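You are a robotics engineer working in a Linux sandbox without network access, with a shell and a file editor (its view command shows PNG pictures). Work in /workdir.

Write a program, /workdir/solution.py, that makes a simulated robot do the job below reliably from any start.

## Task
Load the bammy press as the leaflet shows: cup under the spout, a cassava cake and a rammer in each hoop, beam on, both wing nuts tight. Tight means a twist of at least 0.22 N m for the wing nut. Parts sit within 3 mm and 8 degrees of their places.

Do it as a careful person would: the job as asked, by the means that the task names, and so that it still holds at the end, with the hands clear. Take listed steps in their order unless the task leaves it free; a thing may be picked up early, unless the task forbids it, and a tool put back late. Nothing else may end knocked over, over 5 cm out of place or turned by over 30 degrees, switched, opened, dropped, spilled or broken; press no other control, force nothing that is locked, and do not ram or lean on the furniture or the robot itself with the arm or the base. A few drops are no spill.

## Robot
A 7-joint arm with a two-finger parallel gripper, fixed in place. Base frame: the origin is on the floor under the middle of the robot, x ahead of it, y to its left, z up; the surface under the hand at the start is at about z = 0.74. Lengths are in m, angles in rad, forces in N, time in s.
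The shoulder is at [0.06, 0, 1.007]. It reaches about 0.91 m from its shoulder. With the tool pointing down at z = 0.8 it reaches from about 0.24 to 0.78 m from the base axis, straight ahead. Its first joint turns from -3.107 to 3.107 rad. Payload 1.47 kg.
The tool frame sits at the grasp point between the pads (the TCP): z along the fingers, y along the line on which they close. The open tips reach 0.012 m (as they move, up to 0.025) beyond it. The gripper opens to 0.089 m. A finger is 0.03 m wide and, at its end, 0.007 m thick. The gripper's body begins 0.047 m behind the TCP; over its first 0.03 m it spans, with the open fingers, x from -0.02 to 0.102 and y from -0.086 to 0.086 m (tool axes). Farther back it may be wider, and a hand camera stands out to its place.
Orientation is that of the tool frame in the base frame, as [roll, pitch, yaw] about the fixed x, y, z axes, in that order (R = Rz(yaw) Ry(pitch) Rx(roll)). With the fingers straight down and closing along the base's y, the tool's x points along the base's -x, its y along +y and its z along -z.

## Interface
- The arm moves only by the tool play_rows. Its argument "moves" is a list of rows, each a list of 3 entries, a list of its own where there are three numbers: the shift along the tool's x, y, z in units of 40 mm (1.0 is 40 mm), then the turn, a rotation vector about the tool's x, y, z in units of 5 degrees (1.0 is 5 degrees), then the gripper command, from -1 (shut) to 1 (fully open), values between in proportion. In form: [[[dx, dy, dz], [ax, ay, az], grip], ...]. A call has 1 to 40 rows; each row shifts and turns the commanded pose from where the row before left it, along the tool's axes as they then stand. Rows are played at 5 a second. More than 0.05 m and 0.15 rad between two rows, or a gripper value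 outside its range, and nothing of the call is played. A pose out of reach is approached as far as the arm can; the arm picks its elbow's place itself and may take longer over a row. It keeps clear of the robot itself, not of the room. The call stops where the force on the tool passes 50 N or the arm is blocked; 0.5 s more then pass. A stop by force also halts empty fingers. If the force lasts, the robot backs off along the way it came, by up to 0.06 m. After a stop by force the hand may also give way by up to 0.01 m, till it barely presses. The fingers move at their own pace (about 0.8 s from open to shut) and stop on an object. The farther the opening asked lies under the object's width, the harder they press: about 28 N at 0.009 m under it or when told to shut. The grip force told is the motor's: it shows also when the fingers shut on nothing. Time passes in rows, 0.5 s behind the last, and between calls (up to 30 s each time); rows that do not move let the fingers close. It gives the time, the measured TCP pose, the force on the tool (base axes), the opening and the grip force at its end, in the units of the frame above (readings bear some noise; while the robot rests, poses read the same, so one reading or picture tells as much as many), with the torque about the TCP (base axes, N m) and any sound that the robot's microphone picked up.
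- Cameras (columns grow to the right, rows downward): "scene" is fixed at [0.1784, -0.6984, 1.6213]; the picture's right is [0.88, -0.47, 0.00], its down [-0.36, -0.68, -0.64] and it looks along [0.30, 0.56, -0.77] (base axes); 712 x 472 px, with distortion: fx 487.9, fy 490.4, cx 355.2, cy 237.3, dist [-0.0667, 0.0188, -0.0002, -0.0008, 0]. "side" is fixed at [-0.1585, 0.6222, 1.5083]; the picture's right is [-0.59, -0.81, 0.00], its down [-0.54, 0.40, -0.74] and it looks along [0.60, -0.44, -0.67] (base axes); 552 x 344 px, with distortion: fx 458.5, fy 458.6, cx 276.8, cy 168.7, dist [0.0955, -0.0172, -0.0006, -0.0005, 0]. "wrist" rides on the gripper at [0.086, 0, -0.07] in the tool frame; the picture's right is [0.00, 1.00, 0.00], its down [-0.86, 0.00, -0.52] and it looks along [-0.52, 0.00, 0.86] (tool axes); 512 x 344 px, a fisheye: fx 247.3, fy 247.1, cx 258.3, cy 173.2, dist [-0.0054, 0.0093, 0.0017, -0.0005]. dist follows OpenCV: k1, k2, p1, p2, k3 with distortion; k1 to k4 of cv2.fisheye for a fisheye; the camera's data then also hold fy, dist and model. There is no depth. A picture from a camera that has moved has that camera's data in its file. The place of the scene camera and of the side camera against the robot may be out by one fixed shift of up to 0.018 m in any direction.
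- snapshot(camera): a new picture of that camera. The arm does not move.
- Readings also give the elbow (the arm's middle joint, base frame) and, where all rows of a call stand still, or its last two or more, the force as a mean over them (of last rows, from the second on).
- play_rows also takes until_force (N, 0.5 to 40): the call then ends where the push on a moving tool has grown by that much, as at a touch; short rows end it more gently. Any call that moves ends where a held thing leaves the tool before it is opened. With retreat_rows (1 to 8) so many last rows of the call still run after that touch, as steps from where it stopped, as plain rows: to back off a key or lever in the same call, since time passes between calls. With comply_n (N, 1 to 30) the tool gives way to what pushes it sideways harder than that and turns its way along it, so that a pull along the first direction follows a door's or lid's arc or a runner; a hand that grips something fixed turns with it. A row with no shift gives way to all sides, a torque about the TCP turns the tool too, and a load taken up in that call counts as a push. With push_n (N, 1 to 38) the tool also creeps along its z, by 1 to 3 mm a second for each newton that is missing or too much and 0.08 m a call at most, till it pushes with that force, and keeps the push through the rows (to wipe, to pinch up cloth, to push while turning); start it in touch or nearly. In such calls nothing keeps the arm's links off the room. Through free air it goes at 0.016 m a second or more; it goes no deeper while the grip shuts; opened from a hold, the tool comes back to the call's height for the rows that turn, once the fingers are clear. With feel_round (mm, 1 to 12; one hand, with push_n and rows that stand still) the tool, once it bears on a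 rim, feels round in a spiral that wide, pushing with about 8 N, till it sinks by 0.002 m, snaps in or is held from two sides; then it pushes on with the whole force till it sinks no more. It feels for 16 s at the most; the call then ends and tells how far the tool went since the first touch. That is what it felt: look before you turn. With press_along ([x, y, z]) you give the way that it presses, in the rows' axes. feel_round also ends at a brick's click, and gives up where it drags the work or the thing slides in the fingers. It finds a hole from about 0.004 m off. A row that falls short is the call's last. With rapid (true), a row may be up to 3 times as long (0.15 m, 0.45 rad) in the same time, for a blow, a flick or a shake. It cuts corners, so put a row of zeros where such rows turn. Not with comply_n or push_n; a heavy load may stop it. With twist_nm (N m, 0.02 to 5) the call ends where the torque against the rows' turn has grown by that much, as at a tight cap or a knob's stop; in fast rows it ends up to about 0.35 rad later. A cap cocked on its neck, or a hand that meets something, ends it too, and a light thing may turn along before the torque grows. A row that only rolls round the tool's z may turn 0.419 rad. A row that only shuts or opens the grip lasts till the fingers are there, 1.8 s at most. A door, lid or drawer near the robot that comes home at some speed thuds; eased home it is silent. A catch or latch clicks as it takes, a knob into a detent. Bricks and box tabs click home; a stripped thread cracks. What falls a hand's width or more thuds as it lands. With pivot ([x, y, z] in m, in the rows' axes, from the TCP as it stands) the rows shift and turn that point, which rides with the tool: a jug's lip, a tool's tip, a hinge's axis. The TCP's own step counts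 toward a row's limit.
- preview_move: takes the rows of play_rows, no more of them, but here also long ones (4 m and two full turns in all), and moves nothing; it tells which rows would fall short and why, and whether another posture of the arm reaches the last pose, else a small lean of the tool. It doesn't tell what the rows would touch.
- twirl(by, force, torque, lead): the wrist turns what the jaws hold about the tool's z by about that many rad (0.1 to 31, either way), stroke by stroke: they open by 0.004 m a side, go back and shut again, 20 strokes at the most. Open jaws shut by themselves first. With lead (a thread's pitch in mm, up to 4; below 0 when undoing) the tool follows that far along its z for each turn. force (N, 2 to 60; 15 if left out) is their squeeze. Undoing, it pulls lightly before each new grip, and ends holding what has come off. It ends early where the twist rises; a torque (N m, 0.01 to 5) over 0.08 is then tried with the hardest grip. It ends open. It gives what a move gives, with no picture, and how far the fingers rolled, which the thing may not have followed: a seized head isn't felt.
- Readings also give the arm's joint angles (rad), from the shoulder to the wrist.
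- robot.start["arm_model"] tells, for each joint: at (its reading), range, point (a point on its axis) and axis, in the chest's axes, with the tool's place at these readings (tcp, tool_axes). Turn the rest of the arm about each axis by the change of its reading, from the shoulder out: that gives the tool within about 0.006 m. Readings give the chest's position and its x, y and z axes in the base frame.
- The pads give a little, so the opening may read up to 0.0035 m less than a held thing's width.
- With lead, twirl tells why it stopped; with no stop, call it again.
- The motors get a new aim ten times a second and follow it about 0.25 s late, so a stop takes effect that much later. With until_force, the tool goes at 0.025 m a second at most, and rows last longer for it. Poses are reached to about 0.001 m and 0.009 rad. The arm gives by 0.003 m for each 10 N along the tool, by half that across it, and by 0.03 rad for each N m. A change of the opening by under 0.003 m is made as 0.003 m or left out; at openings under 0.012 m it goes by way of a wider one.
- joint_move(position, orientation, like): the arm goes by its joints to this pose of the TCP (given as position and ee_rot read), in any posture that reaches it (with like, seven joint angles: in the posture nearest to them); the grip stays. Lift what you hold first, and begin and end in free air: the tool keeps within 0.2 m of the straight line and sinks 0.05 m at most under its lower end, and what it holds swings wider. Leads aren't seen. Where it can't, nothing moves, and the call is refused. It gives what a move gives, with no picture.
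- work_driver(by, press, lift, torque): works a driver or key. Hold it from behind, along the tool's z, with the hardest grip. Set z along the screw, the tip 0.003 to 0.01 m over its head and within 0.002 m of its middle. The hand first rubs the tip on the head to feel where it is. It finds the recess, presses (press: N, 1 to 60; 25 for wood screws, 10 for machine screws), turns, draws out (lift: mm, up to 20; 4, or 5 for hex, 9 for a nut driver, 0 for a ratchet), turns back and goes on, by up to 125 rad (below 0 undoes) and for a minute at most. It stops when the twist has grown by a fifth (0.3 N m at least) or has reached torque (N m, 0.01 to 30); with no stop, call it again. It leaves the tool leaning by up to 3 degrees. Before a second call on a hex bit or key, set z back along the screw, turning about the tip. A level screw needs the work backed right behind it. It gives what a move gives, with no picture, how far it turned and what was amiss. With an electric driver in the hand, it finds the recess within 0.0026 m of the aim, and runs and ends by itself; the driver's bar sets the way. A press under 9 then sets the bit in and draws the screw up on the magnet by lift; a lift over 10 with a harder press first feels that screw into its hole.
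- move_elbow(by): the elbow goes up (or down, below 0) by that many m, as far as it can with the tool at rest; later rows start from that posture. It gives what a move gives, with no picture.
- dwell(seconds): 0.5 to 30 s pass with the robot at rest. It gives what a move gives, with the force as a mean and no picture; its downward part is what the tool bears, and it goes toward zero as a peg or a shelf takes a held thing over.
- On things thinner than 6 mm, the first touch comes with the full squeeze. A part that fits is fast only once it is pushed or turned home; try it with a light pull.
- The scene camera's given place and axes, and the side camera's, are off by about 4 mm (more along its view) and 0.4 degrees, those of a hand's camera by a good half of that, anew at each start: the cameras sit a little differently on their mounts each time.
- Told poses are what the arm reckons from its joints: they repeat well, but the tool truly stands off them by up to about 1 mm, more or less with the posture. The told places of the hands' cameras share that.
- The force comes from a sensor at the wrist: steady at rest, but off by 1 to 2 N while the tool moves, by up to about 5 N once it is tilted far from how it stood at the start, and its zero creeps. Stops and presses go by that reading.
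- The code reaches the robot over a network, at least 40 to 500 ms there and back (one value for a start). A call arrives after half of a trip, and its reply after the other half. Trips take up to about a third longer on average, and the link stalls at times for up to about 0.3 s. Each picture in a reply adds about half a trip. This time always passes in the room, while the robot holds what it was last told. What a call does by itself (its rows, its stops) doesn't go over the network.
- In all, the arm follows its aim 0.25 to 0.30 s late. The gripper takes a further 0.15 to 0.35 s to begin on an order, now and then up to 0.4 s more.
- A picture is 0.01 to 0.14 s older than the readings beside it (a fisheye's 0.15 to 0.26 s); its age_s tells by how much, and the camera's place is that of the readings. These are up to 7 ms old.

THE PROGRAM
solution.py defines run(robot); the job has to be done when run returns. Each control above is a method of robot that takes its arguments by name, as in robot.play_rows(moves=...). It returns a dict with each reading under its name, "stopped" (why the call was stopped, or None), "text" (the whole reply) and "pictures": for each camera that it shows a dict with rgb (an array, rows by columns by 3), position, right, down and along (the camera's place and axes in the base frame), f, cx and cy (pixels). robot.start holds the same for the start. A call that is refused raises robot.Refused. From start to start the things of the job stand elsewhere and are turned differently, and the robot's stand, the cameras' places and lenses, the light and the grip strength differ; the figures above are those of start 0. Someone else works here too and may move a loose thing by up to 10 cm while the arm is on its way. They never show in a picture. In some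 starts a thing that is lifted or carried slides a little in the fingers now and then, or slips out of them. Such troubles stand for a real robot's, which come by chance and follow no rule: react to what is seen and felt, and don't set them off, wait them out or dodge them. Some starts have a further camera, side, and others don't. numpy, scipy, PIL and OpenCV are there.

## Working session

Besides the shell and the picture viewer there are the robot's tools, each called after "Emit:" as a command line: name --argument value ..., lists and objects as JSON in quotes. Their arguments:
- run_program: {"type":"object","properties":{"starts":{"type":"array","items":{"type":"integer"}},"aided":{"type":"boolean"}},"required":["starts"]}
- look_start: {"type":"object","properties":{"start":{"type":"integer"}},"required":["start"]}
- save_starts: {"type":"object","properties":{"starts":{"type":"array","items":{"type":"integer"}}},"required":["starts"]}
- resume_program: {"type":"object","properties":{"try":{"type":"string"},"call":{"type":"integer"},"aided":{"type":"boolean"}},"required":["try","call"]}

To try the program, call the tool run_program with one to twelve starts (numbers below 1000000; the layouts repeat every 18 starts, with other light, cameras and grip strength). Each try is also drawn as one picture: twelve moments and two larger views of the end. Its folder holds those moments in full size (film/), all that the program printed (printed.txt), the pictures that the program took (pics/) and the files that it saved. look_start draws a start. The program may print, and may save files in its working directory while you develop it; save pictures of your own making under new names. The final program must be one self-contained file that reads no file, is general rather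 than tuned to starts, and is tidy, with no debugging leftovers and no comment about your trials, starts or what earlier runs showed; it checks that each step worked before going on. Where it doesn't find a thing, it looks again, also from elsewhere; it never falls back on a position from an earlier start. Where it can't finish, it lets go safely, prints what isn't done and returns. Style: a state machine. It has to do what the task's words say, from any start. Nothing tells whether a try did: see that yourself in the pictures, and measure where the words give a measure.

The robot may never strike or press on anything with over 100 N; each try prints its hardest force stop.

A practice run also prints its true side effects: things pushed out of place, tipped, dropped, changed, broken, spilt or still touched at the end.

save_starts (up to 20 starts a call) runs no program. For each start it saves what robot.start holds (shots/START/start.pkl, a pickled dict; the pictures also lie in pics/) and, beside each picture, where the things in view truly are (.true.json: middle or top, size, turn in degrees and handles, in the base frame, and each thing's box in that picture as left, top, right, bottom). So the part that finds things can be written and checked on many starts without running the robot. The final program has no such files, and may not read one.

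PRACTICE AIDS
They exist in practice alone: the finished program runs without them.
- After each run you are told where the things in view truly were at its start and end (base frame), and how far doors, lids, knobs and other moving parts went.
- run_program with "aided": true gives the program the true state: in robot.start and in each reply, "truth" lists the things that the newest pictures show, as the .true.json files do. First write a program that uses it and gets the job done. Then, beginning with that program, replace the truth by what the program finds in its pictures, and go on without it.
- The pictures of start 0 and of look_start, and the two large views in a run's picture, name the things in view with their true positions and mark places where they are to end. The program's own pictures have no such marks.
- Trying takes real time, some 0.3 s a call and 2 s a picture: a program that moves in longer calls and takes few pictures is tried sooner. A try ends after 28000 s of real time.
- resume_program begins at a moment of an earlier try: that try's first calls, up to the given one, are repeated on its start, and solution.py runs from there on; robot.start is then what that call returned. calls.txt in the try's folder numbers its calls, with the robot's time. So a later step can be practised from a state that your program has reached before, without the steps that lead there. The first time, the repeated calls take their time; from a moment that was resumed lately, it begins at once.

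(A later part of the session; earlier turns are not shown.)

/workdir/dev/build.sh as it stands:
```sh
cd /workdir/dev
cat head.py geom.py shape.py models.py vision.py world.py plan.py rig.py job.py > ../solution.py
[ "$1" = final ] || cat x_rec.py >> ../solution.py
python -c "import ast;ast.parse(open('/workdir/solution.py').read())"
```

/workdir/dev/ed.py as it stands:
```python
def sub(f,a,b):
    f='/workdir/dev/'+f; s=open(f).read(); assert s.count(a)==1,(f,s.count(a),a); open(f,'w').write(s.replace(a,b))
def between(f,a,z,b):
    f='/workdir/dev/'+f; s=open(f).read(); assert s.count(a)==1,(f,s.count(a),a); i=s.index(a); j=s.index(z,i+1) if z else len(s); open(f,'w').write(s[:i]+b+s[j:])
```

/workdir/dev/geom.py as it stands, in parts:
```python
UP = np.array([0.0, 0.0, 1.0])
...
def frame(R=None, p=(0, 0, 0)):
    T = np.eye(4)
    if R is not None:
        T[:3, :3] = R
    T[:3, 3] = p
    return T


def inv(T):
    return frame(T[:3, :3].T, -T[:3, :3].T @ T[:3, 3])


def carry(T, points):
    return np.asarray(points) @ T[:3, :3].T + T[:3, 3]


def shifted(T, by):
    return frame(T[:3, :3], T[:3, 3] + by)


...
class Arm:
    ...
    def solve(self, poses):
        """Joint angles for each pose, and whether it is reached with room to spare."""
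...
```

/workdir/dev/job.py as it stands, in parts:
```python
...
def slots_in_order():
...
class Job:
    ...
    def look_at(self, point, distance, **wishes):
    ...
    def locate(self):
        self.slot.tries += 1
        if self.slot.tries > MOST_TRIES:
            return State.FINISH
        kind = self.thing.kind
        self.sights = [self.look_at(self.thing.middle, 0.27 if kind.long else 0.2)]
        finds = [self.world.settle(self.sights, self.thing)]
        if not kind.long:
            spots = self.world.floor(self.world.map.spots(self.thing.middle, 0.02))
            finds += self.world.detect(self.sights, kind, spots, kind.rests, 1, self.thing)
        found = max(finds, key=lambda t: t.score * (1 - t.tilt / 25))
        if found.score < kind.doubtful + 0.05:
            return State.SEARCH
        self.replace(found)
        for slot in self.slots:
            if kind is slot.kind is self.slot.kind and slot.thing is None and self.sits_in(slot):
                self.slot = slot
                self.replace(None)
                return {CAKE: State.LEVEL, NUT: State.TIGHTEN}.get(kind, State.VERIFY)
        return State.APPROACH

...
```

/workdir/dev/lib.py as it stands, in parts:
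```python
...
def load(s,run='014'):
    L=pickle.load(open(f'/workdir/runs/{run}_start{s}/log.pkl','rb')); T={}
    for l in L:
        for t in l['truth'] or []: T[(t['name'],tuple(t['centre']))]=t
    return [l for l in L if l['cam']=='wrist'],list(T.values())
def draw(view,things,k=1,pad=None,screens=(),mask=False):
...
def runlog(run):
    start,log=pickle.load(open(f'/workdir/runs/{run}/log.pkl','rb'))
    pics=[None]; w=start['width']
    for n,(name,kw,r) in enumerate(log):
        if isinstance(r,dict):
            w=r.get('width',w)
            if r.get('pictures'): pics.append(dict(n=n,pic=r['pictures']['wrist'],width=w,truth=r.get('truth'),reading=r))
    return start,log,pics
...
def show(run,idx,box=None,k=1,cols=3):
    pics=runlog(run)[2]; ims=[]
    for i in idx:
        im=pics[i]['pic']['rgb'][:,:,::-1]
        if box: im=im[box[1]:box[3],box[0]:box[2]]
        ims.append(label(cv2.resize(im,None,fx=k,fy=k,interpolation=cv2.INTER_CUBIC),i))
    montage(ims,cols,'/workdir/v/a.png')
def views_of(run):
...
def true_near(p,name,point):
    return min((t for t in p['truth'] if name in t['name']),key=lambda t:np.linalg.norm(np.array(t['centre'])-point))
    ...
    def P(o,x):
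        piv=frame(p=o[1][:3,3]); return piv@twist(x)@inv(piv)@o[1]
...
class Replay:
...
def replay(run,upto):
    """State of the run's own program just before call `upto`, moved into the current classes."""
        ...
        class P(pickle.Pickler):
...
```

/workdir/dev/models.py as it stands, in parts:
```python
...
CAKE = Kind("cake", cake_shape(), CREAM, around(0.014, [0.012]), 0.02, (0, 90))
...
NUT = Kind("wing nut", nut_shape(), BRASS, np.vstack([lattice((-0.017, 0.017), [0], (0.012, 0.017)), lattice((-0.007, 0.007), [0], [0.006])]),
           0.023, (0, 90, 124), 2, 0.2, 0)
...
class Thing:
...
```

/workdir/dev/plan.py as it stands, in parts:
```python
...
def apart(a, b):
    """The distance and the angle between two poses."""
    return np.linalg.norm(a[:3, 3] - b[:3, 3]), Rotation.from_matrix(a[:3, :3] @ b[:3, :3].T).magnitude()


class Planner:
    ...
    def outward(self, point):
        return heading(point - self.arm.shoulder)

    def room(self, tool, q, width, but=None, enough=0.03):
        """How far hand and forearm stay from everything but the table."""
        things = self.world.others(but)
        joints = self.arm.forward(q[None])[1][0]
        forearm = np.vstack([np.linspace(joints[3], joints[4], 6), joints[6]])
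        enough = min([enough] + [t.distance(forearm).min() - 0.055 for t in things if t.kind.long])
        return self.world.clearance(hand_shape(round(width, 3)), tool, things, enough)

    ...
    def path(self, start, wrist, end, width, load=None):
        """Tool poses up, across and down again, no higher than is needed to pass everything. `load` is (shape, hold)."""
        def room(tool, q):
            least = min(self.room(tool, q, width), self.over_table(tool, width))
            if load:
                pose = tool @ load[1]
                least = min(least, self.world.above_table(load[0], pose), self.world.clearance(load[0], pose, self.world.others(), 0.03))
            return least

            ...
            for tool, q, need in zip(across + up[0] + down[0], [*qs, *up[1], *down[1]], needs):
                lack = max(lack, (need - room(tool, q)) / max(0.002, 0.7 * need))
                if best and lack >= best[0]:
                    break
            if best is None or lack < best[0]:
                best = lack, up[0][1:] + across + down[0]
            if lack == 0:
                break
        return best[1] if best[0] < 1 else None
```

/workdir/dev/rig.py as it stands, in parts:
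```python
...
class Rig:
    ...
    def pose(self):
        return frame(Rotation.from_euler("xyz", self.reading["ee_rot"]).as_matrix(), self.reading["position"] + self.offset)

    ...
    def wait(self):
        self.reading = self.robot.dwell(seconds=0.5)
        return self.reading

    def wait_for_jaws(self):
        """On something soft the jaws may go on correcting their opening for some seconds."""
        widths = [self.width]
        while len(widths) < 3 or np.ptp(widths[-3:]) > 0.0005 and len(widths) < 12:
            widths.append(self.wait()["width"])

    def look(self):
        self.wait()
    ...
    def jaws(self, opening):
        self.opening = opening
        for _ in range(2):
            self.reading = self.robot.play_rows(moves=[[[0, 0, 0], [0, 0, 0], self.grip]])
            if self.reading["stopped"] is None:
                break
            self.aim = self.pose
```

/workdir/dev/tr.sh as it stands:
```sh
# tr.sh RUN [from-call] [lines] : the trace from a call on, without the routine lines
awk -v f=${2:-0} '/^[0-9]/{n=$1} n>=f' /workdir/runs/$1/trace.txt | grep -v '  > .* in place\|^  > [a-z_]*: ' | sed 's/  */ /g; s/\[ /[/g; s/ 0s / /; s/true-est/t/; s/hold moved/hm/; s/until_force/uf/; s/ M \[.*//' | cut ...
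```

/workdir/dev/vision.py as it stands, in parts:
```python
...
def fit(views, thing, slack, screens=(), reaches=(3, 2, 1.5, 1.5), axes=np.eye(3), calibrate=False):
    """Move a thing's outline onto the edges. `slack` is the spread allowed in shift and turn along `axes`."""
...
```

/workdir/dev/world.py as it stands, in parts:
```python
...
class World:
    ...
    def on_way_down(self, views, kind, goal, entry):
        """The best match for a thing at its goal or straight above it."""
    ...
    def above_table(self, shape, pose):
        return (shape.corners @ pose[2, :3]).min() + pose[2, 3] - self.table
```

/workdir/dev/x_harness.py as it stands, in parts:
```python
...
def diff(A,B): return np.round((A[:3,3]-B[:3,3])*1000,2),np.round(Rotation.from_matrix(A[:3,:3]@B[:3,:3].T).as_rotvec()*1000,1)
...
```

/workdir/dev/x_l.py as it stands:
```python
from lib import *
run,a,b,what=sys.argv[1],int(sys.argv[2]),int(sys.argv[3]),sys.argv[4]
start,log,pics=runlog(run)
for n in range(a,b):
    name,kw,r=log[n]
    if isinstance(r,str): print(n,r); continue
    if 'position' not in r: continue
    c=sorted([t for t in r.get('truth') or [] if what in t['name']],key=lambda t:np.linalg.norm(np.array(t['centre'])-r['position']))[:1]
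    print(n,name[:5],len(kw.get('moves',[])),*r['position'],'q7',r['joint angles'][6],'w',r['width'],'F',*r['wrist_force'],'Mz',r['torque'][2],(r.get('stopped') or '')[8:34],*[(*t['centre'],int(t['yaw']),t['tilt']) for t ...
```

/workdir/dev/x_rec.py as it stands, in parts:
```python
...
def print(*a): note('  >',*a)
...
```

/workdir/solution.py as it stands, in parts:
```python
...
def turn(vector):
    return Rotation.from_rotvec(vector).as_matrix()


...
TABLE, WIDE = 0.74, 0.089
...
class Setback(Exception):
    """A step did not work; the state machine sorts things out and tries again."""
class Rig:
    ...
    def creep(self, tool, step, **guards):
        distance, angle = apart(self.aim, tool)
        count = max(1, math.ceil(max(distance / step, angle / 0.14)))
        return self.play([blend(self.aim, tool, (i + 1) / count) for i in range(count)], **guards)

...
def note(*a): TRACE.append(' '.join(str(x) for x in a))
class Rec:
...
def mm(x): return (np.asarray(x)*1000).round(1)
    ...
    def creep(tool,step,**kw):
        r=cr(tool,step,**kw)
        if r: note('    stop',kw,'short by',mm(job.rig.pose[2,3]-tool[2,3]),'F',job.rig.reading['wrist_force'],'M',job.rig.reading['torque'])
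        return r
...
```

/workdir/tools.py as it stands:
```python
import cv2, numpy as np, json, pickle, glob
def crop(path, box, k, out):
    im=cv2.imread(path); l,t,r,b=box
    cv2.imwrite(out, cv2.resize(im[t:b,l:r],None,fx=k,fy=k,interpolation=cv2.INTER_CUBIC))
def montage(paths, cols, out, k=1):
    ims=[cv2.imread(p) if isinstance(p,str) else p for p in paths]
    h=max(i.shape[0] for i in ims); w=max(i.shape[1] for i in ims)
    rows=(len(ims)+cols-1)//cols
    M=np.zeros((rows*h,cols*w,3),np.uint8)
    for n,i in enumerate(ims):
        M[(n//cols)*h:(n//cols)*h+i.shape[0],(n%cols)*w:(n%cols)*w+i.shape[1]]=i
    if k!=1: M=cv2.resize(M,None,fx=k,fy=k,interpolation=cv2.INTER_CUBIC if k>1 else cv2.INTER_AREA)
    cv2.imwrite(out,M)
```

```bash
cd /workdir/dev; sh tr.sh 027_start16 575 16; python3 x_l.py 027_start16 596 606 nut; echo; sh tr.sh 027_start16 283 8;  python3 x_l.py 027_start16 288 294 cake
```

```text
576 p98 approach->TAKE 1s wing nut [555.1 -456. 749.2] tilt 90 sc 0.49 | t [0.6 1.6 -0.7] tilt 90 style (-20, 0) cost 2.1 direct False
579 p98 take->SET_ASIDE w 0.0461 f 28.0
584 p98 set_aside->LOCATE 
588 p99 locate->APPROACH wing nut [467. -397.8 751.4] tilt 0 sc 0.71 | t [0.6 0.4 -1. ] tilt 0
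592 p100 approach->TAKE wing nut [468.3 -396.9 751.4] tilt 0 sc 0.54 | t [-0.6 -0.5 -1. ] tilt 0 style (0, 0) cost 0.0 direct True
 p101 hm [-0.3 -0.1 1.8] mm [0. 0. -0.] deg e0.61 0 sc 0.22 | t [0.4 -0.2 1.2] tilt 1
595 p101 take->BRING w 0.0461 f 27.8
 ! {'heard': 'thud'}
602 p101 bring !! stopped in row 10: the held thing left the tool; the commanded pose is now the measured one
 ! {'heard': 'thud, thud, thud'}
603 p101 recover->SEARCH 
606 p104 search->SURVEY 1s wing nut [476.6 -384.4 977.2] tilt 0 sc 0.00 | t [67. 409. -77.9] tilt 0
619 p115 survey->TAKE_STOCK 
652 p115 take_stock->CHOOSE 21s 
652 p115 choose->SURVEY 
652 p126 survey->TAKE_STOCK 
596 play_ 1 0.4698 -0.3961 0.8179 q7 -0.216 w 0.0595 F -0.3 0.3 0.1 Mz 0.03  (0.469, -0.397, 0.751, 51, 0)
597 play_ 12 0.4693 -0.3964 0.7739 q7 -0.237 w 0.0595 F -0.4 0.7 0.2 Mz 0.02  (0.469, -0.397, 0.751, 51, 0)
598 play_ 1 0.4694 -0.3964 0.7742 q7 -0.239 w 0.0461 F -0.7 1.1 2.7 Mz 0.03  (0.47, -0.396, 0.752, 51, 1)
599 play_ 4 0.4697 -0.3958 0.8186 q7 -0.215 w 0.0461 F -0.2 0.8 -0.3 Mz 0.03  (0.47, -0.396, 0.796, 51, 1)
600 dwell 0 0.4695 -0.3962 0.8185 q7 -0.215 w 0.0461 F -0.3 0.8 -0.3 Mz 0.03  (0.47, -0.396, 0.796, 51, 1)
602 play_ 39 0.478 -0.3841 1.0019 q7 -0.307 w 0.0077 F -0.1 0.9 0.4 Mz 0.02 in row 10: the held thing  (0.231, -0.522, 0.752, 104, 107)
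603 dwell 0 0.478 -0.3841 1.0018 q7 -0.307 w 0.0 F -0.2 0.9 0.3 Mz 0.02  (0.545, 0.025, 0.9, -154, 0)
604 play_ 1 0.478 -0.3841 1.0018 q7 -0.307 w 0.0624 F -0.3 0.8 0.1 Mz 0.02  (0.545, 0.025, 0.9, -154, 0)
605 play_ 3 0.4776 -0.3844 1.032 q7 -0.305 w 0.0624 F -0.3 0.8 0.1 Mz 0.02  (0.545, 0.025, 0.9, -154, 0)

283 p61 take->BRING w 0.0371 f 2.0
 ! {'heard': 'thud'}
290 p61 bring !! stopped in row 13: the held thing left the tool; the commanded pose is now the measured one
291 p61 recover->SEARCH 
294 p64 search->LOCATE 4s cake [378.1 323.7 749.9] tilt 0 sc 0.78 | t [0.4 -1.1 -0.5] tilt 0
305 p65 locate->APPROACH cake [379.7 322.4 749.9] tilt 0 sc 0.82 | t [-1.3 0.2 -0.5] tilt 0
309 p66 approach->TAKE 2s cake [379.1 322.5 749.9] tilt 0 sc 0.71 | t [-0.7 0. -0.5] tilt 0 style (0, 0) cost 0.0 direct True
312 p66 take->BRING w 0.0365 f 2.1
288 dwell 0 0.3048 0.3935 0.7755 q7 -0.012 w 0.0371 F -0.4 0.9 1.1 Mz 0.01  (0.304, 0.393, 0.75, 128, 0)
289 play_ 4 0.3047 0.3939 0.8203 q7 -0.021 w 0.0371 F 0.0 0.7 -0.4 Mz 0.01  (0.304, 0.394, 0.795, 128, 0)
290 play_ 35 0.419 0.3117 1.0014 q7 0.073 w 0.036 F -0.4 0.9 0.3 Mz 0.01 in row 13: the held thing  (0.38, 0.323, 0.75, 144, 0)
291 dwell 0 0.4191 0.3115 1.0014 q7 0.075 w 0.0365 F -0.1 0.6 0.1 Mz 0.01  (0.38, 0.323, 0.75, 144, 0)
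292 play_ 1 0.4191 0.3115 1.0014 q7 0.075 w 0.0573 F -0.2 0.6 0.1 Mz 0.01  (0.38, 0.323, 0.75, 144, 0)
293 play_ 3 0.4192 0.3117 1.032 q7 0.075 w 0.0573 F -0.3 0.8 0.3 Mz 0.01  (0.38, 0.323, 0.75, 144, 0)
```

```bash
cd /workdir/dev; cat > x_drops.py <<'E'
from lib import *
import glob,re
for d in sorted(sum([glob.glob(f'/workdir/runs/{r}_start*') for r in sys.argv[1:]],[])):
    run=os.path.basename(d); L=open(d+'/trace.txt').read().split('\n'); last=None
    for i,l in enumerate(L):
        m=re.match(r'(\d+) p\d+ approach->TAKE \d+s ([a-z ]+) \[',l)
        if m: last=m[2]
        m=re.match(r'(\d+) p\d+ (\w+) !! .*(left the tool|not in the hand)',l)
        if m:
            at=nxt=None
            for k in L[i+1:i+14]:
                a=re.match(r'\d+ p\d+ (search|locate)->\w+ \d+s [a-z ]+ \[([^\]]*)\] tilt (\d+)',k)
                if a and nxt is None: nxt=(np.array(a[2].split(),float),a[3])
            log=runlog(run)[1]; n=int(m[1])
            while not(isinstance(log[n][2],dict) and 'left the tool' in (log[n][2].get('stopped') or '')) and n<int(m[1])+14 and n+1<len(log): n+=1
            p=np.array(log[n][2].get('position',[0,0,0]))*1000
            print(run,m[1],m[2],last,'h %.0f'%(p[2]-740),'moved %.0f tilt %s'%(np.linalg.norm(nxt[0][:2]-p[:2]),nxt[1]) if nxt else '')
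E
python3 x_drops.py 020 027
```

```text
020_start0 168 bring hoop h 260 moved 169 tilt 0
020_start0 190 take hoop h 84 moved 12 tilt 0
020_start0 451 set_aside wing nut h 119 moved 17 tilt 0
020_start12 166 take hoop h 85 moved 3 tilt 0
020_start12 541 take wing nut h 224 moved 6 tilt 90
020_start12 573 set_aside wing nut h 149 moved 54 tilt 124
020_start13 124 bring hoop h 170 moved 4 tilt 0
020_start13 195 take hoop h 85 moved 4 tilt 0
020_start13 489 bring wing nut h 262 moved 177 tilt 124
020_start15 351 recover cake h 93 
020_start16 645 bring wing nut h 261 moved 95 tilt 124
020_start17 236 take cake h 31 moved 4 tilt 3
020_start17 350 recover cake h 94 
027_start12 131 take hoop h 83 moved 5 tilt 0
027_start12 388 take beam h 74 moved 41 tilt 0
027_start15 219 take cake h 39 moved 1 tilt 0
027_start15 248 take cake h 42 moved 1 tilt 0
027_start16 290 bring cake h 261 moved 43 tilt 0
027_start16 602 bring wing nut h 262 moved 1 tilt 0
```

```bash
cd /workdir/dev; sh tr.sh 027_start3 76 12; sh tr.sh 027_start3 402 9; sh tr.sh 027_start15 216 14; python3 x_l.py 027_start15 221 226 cake;  python3 x_l.py 027_start15 250 255 cake; grep -a 'take->.*w 0.03[4-9]' ../runs/027_*/trace.txt | sed 's/.*027_start//; s/\/trace.*w//' | tr '\n' ';'
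```

```text
76 p23 verify->CHOOSE cup [532.5 0.2 772.3] tilt 0 sc 0.79 | t [0.4 0. -0.8] tilt 0 off goal [1.2 0. -0. ]
80 p24 locate->APPROACH drain board [426.4 156.3 748.5] tilt 4 sc 0.50 | t [0.8 0. -1. ] tilt 0
83 p24 approach->MAKE_ROOM drain board [426.4 156.3 748.5] tilt 4 sc 0.50 | t [0.8 0. -1. ] tilt 0
83 p24 make_room->LOCATE 
83 p25 locate->APPROACH hoop [527.2 235.2 758.3] tilt 0 sc 0.64 | t [0.6 1. -0.8] tilt 0
86 p26 approach->TAKE 2s hoop [527.5 235. 758.3] tilt 0 sc 0.60 | t [0.4 1. -0.8] tilt 0 style (0, 0) cost 0.2 direct False
89 p26 take->SET_ASIDE w 0.0481 f 27.5
94 p26 set_aside->CHOOSE 
98 p27 locate->APPROACH drain board [427.1 156. 749.8] tilt 0 sc 0.49 | t [0.1 0.3 -1.3] tilt 0
102 p28 approach->TAKE drain board [427.6 156. 749.8] tilt 0 sc 0.64 | t [-0.4 0.2 -1.3] tilt 0 style (0, 0) cost 0.3 direct True
 p29 hm [-0.1 0.2 0.3] mm [-0. -0. 0.] deg e0.76 0 sc 0.76 | t [0. 0.5 -0.9] tilt 0
105 p29 take->BRING w 0.0581 f 27.8
402 p80 locate->APPROACH wing nut [475.2 -104.3 749.6] tilt 90 sc 0.64 | t [0.6 0.6 -1.1] tilt 90
406 p80 approach->MAKE_ROOM 1s wing nut [475.2 -104.3 749.6] tilt 90 sc 0.64 | t [0.6 0.6 -1.1] tilt 90
406 p80 make_room->DRAG 
 stop {'uf': 2.5} short by 11.6 F [-1.1, 0.5, 0.7]
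406 p80 drag->LOCATE 
411 p81 locate->APPROACH wing nut [461. -106.1 749.6] tilt 90 sc 0.59 | t [-0.3 1.4 -1.1] tilt 90
415 p82 approach->TAKE 1s wing nut [460.6 -105.2 749.5] tilt 90 sc 0.59 | t [0.3 0.5 -1. ] tilt 90 style (0, 0) cost 4.5 direct False
418 p82 take->SET_ASIDE w 0.0181 f 26.1
424 p82 set_aside->LOCATE 1s 
216 p49 approach->TAKE 1s cake [655.5 351. 749.2] tilt 0 sc 0.72 | t [0.2 -0.5 0.1] tilt 0 style (0, 0) cost 0.0 direct True
219 p49 take !! stopped in row 1: the held thing left the tool; the commanded pose is now the measured one
228 p49 recover->SEARCH 
231 p52 search->LOCATE 1s cake [655.4 351.1 749.2] tilt 0 sc 0.73 | t [-0.8 0.4 0.2] tilt 0
242 p53 locate->APPROACH cake [655.9 350.3 749.2] tilt 0 sc 0.73 | t [-1.3 1.1 0.2] tilt 0
245 p54 approach->TAKE 1s cake [655.9 350.4 749.2] tilt 0 sc 0.57 | t [-1.3 0.9 0.2] tilt 0 style (0, 0) cost 0.0 direct True
248 p54 take !! stopped in row 1: the held thing left the tool; the commanded pose is now the measured one
256 p54 recover->SEARCH 
259 p57 search->LOCATE 1s cake [656.5 350.7 749.2] tilt 0 sc 0.72 | t [-0.8 -0.3 0.3] tilt 0
272 p58 locate->APPROACH cake [656.9 349.5 749.2] tilt 0 sc 0.75 | t [-1.1 0.8 0.2] tilt 0
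275 p59 approach->TAKE 1s cake [656.7 349.6 749.2] tilt 0 sc 0.55 | t [-1. 0.6 0.3] tilt 0 style (0, 0) cost 0.0 direct True
278 p59 take->BRING w 0.0368 f 1.1
287 p59 insert->LEVEL 
291 p59 level->VERIFY 
221 play_ 12 0.657 0.3509 0.7731 q7 0.082 w 0.0547 F 0.1 0.1 -0.3 Mz -0.01  (0.657, 0.35, 0.75, 68, 0)
222 play_ 1 0.6573 0.351 0.7736 q7 0.082 w 0.0352 F 0.2 0.3 0.5 Mz -0.02  (0.657, 0.35, 0.75, 68, 0)
223 dwell 0 0.6572 0.3509 0.7727 q7 0.084 w 0.0365 F 0.2 0.3 -0.2 Mz -0.01  (0.657, 0.351, 0.75, 68, 0)
224 dwell 0 0.6573 0.3509 0.773 q7 0.084 w 0.0365 F 0.3 0.3 -0.1 Mz -0.01  (0.657, 0.351, 0.75, 68, 0)
225 dwell 0 0.6573 0.3509 0.7729 q7 0.084 w 0.0365 F 0.3 0.2 -0.3 Mz -0.01  (0.657, 0.351, 0.75, 68, 0)
250 play_ 12 0.6568 0.3503 0.7737 q7 -0.105 w 0.0547 F 0.0 0.4 -0.1 Mz -0.01  (0.656, 0.351, 0.75, 66, 0)
251 play_ 1 0.6571 0.3502 0.7747 q7 -0.105 w 0.0317 F 0.0 0.4 1.0 Mz -0.02  (0.657, 0.35, 0.75, 65, 0)
252 dwell 0 0.657 0.3501 0.7744 q7 -0.106 w 0.0365 F 0.1 0.5 -0.4 Mz -0.01  (0.657, 0.35, 0.75, 65, 0)
253 dwell 0 0.657 0.3501 0.7745 q7 -0.106 w 0.0365 F 0.2 0.3 -0.4 Mz -0.01  (0.657, 0.35, 0.75, 65, 0)
254 dwell 0 0.657 0.3501 0.7745 q7 -0.106 w 0.0365 F 0.2 0.3 -0.5 Mz -0.01  (0.657, 0.35, 0.75, 65, 0)
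11 0.0364 f 2.0;11 0.0367 f 2.7;11 0.0364 f 1.0;12 0.0366 f 2.7;12 0.0366 f 1.5;12 0.0363 f 2.3;14 0.0367 f 3.0;14 0.0367 f 2.1;14 0.0371 f 2.3;15 0.0368 f 1.5;15 0.0368 f 1.1;15 0.0368 f 2.4;16 0.0368 f 2.0;16 0.0368 f 2.4;16 0.0371 f 2.0;16 0.0365 f 2.1;17 0.0367 f 2.7;17 0.0367 f 2.2;17 0.036 f 2.6;17 0.0367 f 1.7;3 0.0367 f 2.7;3 0.0367 f 2.0;3 0.0367 f 2.9;5 0.0368 f 2.5;5 0.0368 f 2.2;5 0.0372 f 2.2;6 0.0372 f 2.4;6 0.0367 f 2.5;6 0.0372 f 2.5;7 0.0369 f 2.2;7 0.0369 f 2.2;7 0.0369 f 2.8;8 0.0371 f 2.6;8 0.0371 f 2.1;8 0.0371 f 2.2;8 0.0364 f 2.0;9 0.0372 f 2.7;9 0.0372 f 2.6;9 0.0372 f 2.0;
```

```bash
cd /workdir/dev; python3 - <<'E'
from lib import *
start,log,pics=runlog('027_start15')
for n in list(range(222,230))+list(range(251,257))+list(range(281,287)):
    name,kw,r=log[n]
    if 'position' in r:
        c=true_near(r,'cake',r['position']) if r.get('truth') else {}
        print(n,name,len(kw.get('moves',[])),r['clock'],r['position'][2],r['width'],r['finger_force'],(r['stopped'] or '')[:30],c.get('centre'),c.get('size'))
import glob
for d in sorted(glob.glob('/workdir/runs/027_start*')):
    start,log,pics=runlog(os.path.basename(d)); out=[]
    for n,(name,kw,r) in enumerate(log):
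        m=kw.get('moves')
        if m and len(m)==1 and abs(m[0][2]-(2*0.036/0.089-1))<0.01 and m[0][0]==[0,0,0]: out.append('%.1f/%.0f'%(r['width']*1000,r['finger_force']))
    print(d[-7:],*out)
E
```

```text
222 play_rows 1 430.7 0.7736 0.0352 14.2  [0.657, 0.35, 0.75] [0.041, 0.041, 0.02]
223 dwell 0 431.8 0.7727 0.0365 1.2  [0.657, 0.351, 0.75] [0.041, 0.041, 0.02]
224 dwell 0 433.0 0.773 0.0365 1.3  [0.657, 0.351, 0.75] [0.041, 0.041, 0.02]
225 dwell 0 434.1 0.7729 0.0365 0.5  [0.657, 0.351, 0.75] [0.041, 0.041, 0.02]
226 dwell 0 435.3 0.7729 0.0365 1.3  [0.657, 0.351, 0.75] [0.041, 0.041, 0.02]
227 play_rows 4 436.1 0.7793 0.0365 1.2 stopped in row 1: the held thi [0.656, 0.35, 0.757] [0.041, 0.041, 0.02]
228 dwell 0 437.3 0.7792 0.0365 0.8  [0.656, 0.35, 0.756] [0.041, 0.041, 0.02]
229 play_rows 1 438.6 0.7792 0.0573 0.0  [0.656, 0.351, 0.75] [0.041, 0.041, 0.02]
251 play_rows 1 477.0 0.7747 0.0317 14.4  [0.657, 0.35, 0.75] [0.041, 0.041, 0.02]
252 dwell 0 478.2 0.7744 0.0365 0.4  [0.657, 0.35, 0.75] [0.041, 0.041, 0.02]
253 dwell 0 479.3 0.7745 0.0365 1.5  [0.657, 0.35, 0.75] [0.041, 0.041, 0.02]
254 dwell 0 480.4 0.7745 0.0365 1.5  [0.657, 0.35, 0.75] [0.041, 0.041, 0.02]
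255 play_rows 4 481.2 0.7817 0.0365 1.1 stopped in row 1: the held thi [0.657, 0.35, 0.757] [0.041, 0.041, 0.02]
256 dwell 0 482.3 0.7812 0.0365 0.6  [0.657, 0.35, 0.757] [0.041, 0.041, 0.02]
281 play_rows 1 525.8 0.7734 0.0365 0.0 stopped in row 1: the held thi [0.658, 0.349, 0.75] [0.041, 0.041, 0.02]
282 play_rows 1 526.7 0.7734 0.0368 0.7  [0.658, 0.349, 0.75] [0.041, 0.041, 0.02]
283 dwell 0 527.9 0.7734 0.0368 0.8  [0.658, 0.349, 0.75] [0.041, 0.041, 0.02]
284 dwell 0 529.1 0.7734 0.0368 1.2  [0.658, 0.349, 0.75] [0.041, 0.041, 0.02]
285 play_rows 4 530.6 0.8182 0.0368 1.1  [0.658, 0.349, 0.795] [0.041, 0.041, 0.02]
286 play_rows 22 536.4 0.9013 0.0368 1.2  [0.597, 0.07, 0.878] [0.041, 0.041, 0.02]
start11 33.6/20 44.0/1 36.7/2 36.4/2 36.4/1
start12 36.6/2 36.6/1 36.3/3
start14 36.7/3 36.7/3 37.1/2
start15 36.5/6 37.8/4 35.2/14 31.7/14 36.5/0 36.8/1 36.8/2
start16 36.8/3 36.8/2 37.1/3 36.8/1 45.6/0
start17 36.7/3 36.7/3 37.1/2 45.5/0 36.7/2
_start3 36.7/2 36.7/2 36.7/3
_start5 36.8/2 36.8/2 37.2/3
_start6 37.2/3 36.7/2 37.2/2
_start7 36.9/3 37.2/3 36.9/3
_start8 37.1/2 37.1/2 37.1/3 36.4/4
_start9 37.2/3 37.2/3 37.2/2
```

```bash
cd /workdir/dev; cat > /tmp/e.py <<'E'
from ed import *
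sub('plan.py','''        return best[1] if best[0] < 1 else None
''','''        if best[0] >= 1:
            return None
        return self.dipped([start] + best[1], load, room)[1:] if load else best[1]

    def dipped(self, tools, load, room):
        """The same way, but low over open table: what falls from there does not go far."""
        heights = np.array([tool[2, 3] for tool in tools])
        lowest = heights.copy()
        for i, tool in enumerate(tools[1:-1], 1):
            depth = self.world.above_table(load[0], tool @ load[1]) - 0.06
            below = [shifted(tool, -UP * d) for d in np.linspace(0, depth, 2 + int(depth / 0.025))[1:]] if depth > 0 else []
            for lower, q, reached in zip(below, *self.arm.solve(below)) if below else ():
                if not reached or room(lower, q) < 0.029:
                    break
                lowest[i] = lower[2, 3]
        run = np.cumsum([0] + [np.linalg.norm((a - b)[:2, 3]) + 0.03 * apart(a, b)[1] for a, b in zip(tools, tools[1:])])
        profile = np.minimum(heights, (lowest - 1.5 * np.abs(run[:, None] - run)).max(1))
        return [shifted(tool, UP * dip) for tool, dip in zip(tools, profile - heights)]
''')
sub('rig.py','''            widths.append(self.wait()["width"])
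''','''            widths.append(self.wait()["width"])
        self.jaws(self.opening)
''')
sub('job.py','''        self.sights = [self.look_at(self.thing.middle, 0.27 if kind.long else 0.2)]
''','''        side = self.planner.outward(self.thing.middle) + (0.5, 0, 0, -0.5)[self.slot.tries % 4]
        self.sights = [self.look_at(self.thing.middle, 0.27 if kind.long else 0.2, side=side)]
''')
E
PYTHONPATH=. python3 /tmp/e.py
cat > x_t.py <<'E'
from lib import *
import matplotlib; matplotlib.use('Agg'); import matplotlib.pyplot as plt
fig,ax=plt.subplots(1,2,figsize=(11,4))
for run,n in [('027_start16',602),('027_start16',290),('027_start3',112)]:
    job,log,pics=replay(run,n); rig=job.rig
    rig.aim=rig.pose; end=shifted(job.target@inv(job.hold),UP*(job.slot.entry+0.02))
    t=time.time(); P=np.array(job.planner.path(rig.aim,rig.wrist,end,max(rig.width,rig.opening),(job.thing.kind.shape,job.hold))); print(job.thing.kind.name,len(P),time.time()-t)
    s=np.cumsum(np.r_[0,np.linalg.norm(np.diff(P[:,:2,3],axis=0),axis=1)]); ax[0].plot(s,P[:,2,3],'.-'); ax[1].plot(P[:,0,3],P[:,1,3],'.-')
plt.savefig('/workdir/v/a.png',dpi=70)
E
python3 x_t.py 2>&1 | tail -5
```

```text
Traceback (most recent call last):
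  File "/workdir/dev/x_t.py", line 2, in <module>
    import matplotlib; matplotlib.use('Agg'); import matplotlib.pyplot as plt
    ^^^^^^^^^^^^^^^^^
ModuleNotFoundError: No module named 'matplotlib'
```

```bash
cd /workdir/dev; cat > x_t.py <<'E'
from lib import *
for run,n in [('027_start16',602),('027_start16',290),('027_start3',112)]:
    job,log,pics=replay(run,n); rig=job.rig
    rig.aim=rig.pose; end=shifted(job.target@inv(job.hold),UP*(job.slot.entry+0.02))
    t=time.time(); P=np.array(job.planner.path(rig.aim,rig.wrist,end,max(rig.width,rig.opening),(job.thing.kind.shape,job.hold))); print(job.thing.kind.name,len(P),time.time()-t)
    s=np.cumsum(np.r_[0,np.linalg.norm(np.diff(P[:,:2,3],axis=0),axis=1)]); print(' '.join('%.0f:%.0f'%(a*1000,b*1000-740) for a,b in zip(s,P[:,2,3])))
E
python3 x_t.py 2>&1 | tail -6
```

```text
wing nut 58 0.8778860569000244
0:95 0:95 0:95 0:95 0:95 0:95 0:95 0:95 0:95 0:95 4:95 9:95 13:103 17:112 22:121 26:130 30:139 34:148 39:157 43:166 47:166 52:166 56:169 60:178 64:187 69:195 73:204 77:213 81:213 85:213 90:213 94:213 98:213 102:213 107:213 111:213 115:213 119:213 123:213 127:213 132:213 136:213 140:219 144:228 148:237 152:237 156:237 161:237 165:237 169:237 173:237 177:236 181:236 185:236 189:245 189:245 189:230 189:214
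cake 80 0.829688310623169
0:95 0:95 0:95 0:95 0:95 0:95 0:95 0:95 0:95 0:95 10:95 19:95 29:95 39:95 49:95 58:95 68:95 78:95 88:95 97:95 107:95 117:95 127:95 137:95 147:95 157:95 167:95 177:95 187:95 197:95 207:95 217:95 227:95 237:95 247:95 257:95 267:95 277:95 287:100 297:116 308:133 318:149 328:166 338:166 348:166 359:180 369:197 379:213 389:213 400:213 410:220 420:237 431:237 441:237 452:237 462:237 472:237 483:237 493:237 504:237 514:237 525:220 535:213 546:196 556:189 567:189 577:189 588:189 599:189 609:189 620:189 631:196 641:213 652:213 663:221 663:221 663:221 663:202 663:182 663:163
drain board 62 0.7033259868621826
0:83 0:83 0:83 0:83 0:83 0:83 0:83 0:83 4:83 8:83 12:83 16:83 21:83 25:82 29:85 33:92 37:98 41:105 46:111 50:117 54:124 59:130 63:137 67:143 71:150 76:157 80:163 84:170 89:176 93:183 98:190 102:197 106:197 111:197 115:199 120:206 124:212 129:219 133:219 138:219 142:219 147:219 151:219 156:218 161:218 165:218 170:217 174:217 179:217 184:216 188:216 193:215 198:215 202:214 207:214 212:213 216:213 221:212 226:212 231:211 235:210 235:201
```

```bash
cd /workdir/dev; cat > x_t.py <<'E'
from lib import *
ims=[]
for s in (3,5,8,12,15,17):
    get,pics,w,log=views_of(f'027_start{s}'); v=get(len(pics)-1); things=[]; S=slots_in_order()
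    for sl in S:
        sl.thing=Thing(sl.kind,frame(w.press.pose[:3,:3],carry((sl.base.thing if sl.base else w.press).pose,sl.at)))
        if sl.kind is NUT: sl.thing=w.on_way_down([v],NUT,sl.thing.pose,0)
    out=[]; T=[sl.thing for sl in S if sl.kind is not CAKE]
    for t in T:
        f=fit([v],t,(0.001,0.001,0.0003,0,0,0.02),[w.press]+[o for o in T if o is not t],(2,1.5)); out.append('%s %.2f/%.2f'%(t.kind.name[-4:],f.edges,f.score))
    print(s,*out); ims.append(draw(v,T,1,screens=T+[w.press]))
montage(ims[:2],2,'/workdir/v/a.png')
E
python3 x_t.py 2>&1 | tail -6
```

```text
3 cup 0.61/0.59 oard 0.46/0.33 hoop 0.00/0.00 hoop 0.52/0.18 hoop 0.40/0.17 mmer 0.00/0.00 mmer 0.00/0.00 mmer 0.00/0.00 beam 0.70/0.70  nut 0.35/0.33  nut 0.51/0.20
5 cup 0.68/0.65 oard 0.67/0.46 hoop 0.39/0.06 hoop 0.43/0.08 hoop 0.63/0.23 mmer 0.00/0.00 mmer 0.00/0.00 mmer 0.00/0.00 beam 0.71/0.69  nut 0.34/0.27  nut 0.48/0.36
8 cup 0.71/0.70 oard 0.59/0.45 hoop 0.32/0.10 hoop 0.44/0.16 hoop 0.64/0.43 mmer 0.00/0.00 mmer 0.00/0.00 mmer 0.00/0.00 beam 0.69/0.69  nut 0.44/0.41  nut 0.55/0.31
12 cup 0.73/0.71 oard 0.58/0.40 hoop 0.54/0.09 hoop 0.50/0.00 hoop 0.64/0.20 mmer 0.00/0.00 mmer 0.00/0.00 mmer 0.00/0.00 beam 0.76/0.75  nut 0.50/0.45  nut 0.54/0.23
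15 cup 0.66/0.65 oard 0.66/0.64 hoop 0.59/0.29 hoop 0.35/0.07 hoop 0.54/0.34 mmer 0.00/0.00 mmer 0.00/0.00 mmer 0.00/0.00 beam 0.75/0.75  nut 0.42/0.40  nut 0.50/0.22
17 cup 0.67/0.63 oard 0.60/0.43 hoop 0.21/0.05 hoop 0.25/0.03 hoop 0.50/0.23 mmer 0.00/0.00 mmer 0.00/0.00 mmer 0.00/0.00 beam 0.70/0.70  nut 0.35/0.30  nut 0.45/0.29
```

View /workdir/v/a.png

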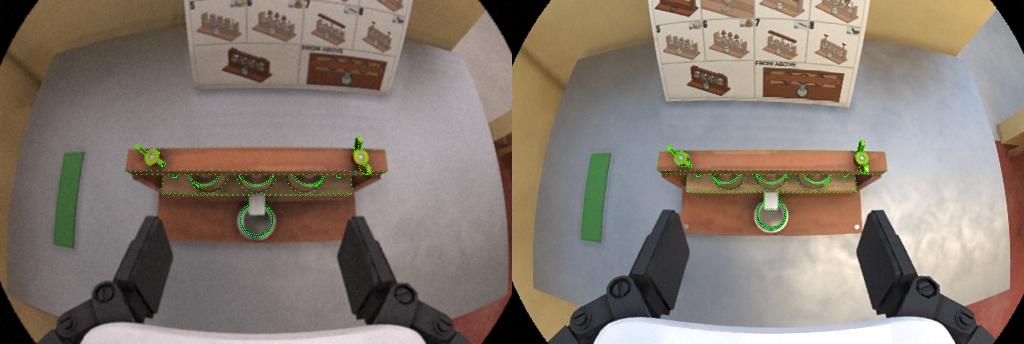

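```bash
cd /workdir/dev; cat > x_stress.py <<'E'

_instrument=instrument
def instrument(job):
    _instrument(job)
    rng=np.random.default_rng(int(abs(job.robot.start['pictures']['wrist']['rgb'].sum()))%100000+SEED)
    follow=job.rig.follow; count={}
    def dropping(poses,pace):
        if job.hold is not None and len(poses)>12 and count.get(job.slot,0)<1 and rng.random()<RATE.get(job.thing.kind.name,0.3):
            count[job.slot]=1
            rig=job.rig; P=[rig.aim,*poses]; s=np.cumsum([apart(a,b)[0] for a,b in zip(P,P[1:])])
            k=int(np.searchsorted(s,s[-1]*rng.random()))
            follow(poses[:k+1],pace)
            note('  DROP',job.thing.kind.name,'at',mm(carry(inv(job.world.press.pose),(rig.pose@job.hold)[:3,3])))
            if not job.thing.kind.long and rng.random()<0.5:
                with suppress(Setback): rig.creep(rig.aim@frame(turn([0,-0.45,0])),0.01)
            rig.jaws(min(WIDE,job.grasp.width+0.008))
            raise Setback('test drop')
        return follow(poses,pace)
    job.rig.follow=dropping
SEED=0
RATE={'cup':0.5,'drain board':0.5,'beam':0.5,'hoop':0.25,'cake':0.25,'rammer':0.3,'wing nut':0.2}
E
sh build.sh; cat x_stress.py >> ../solution.py
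```

```text
(no output)
```

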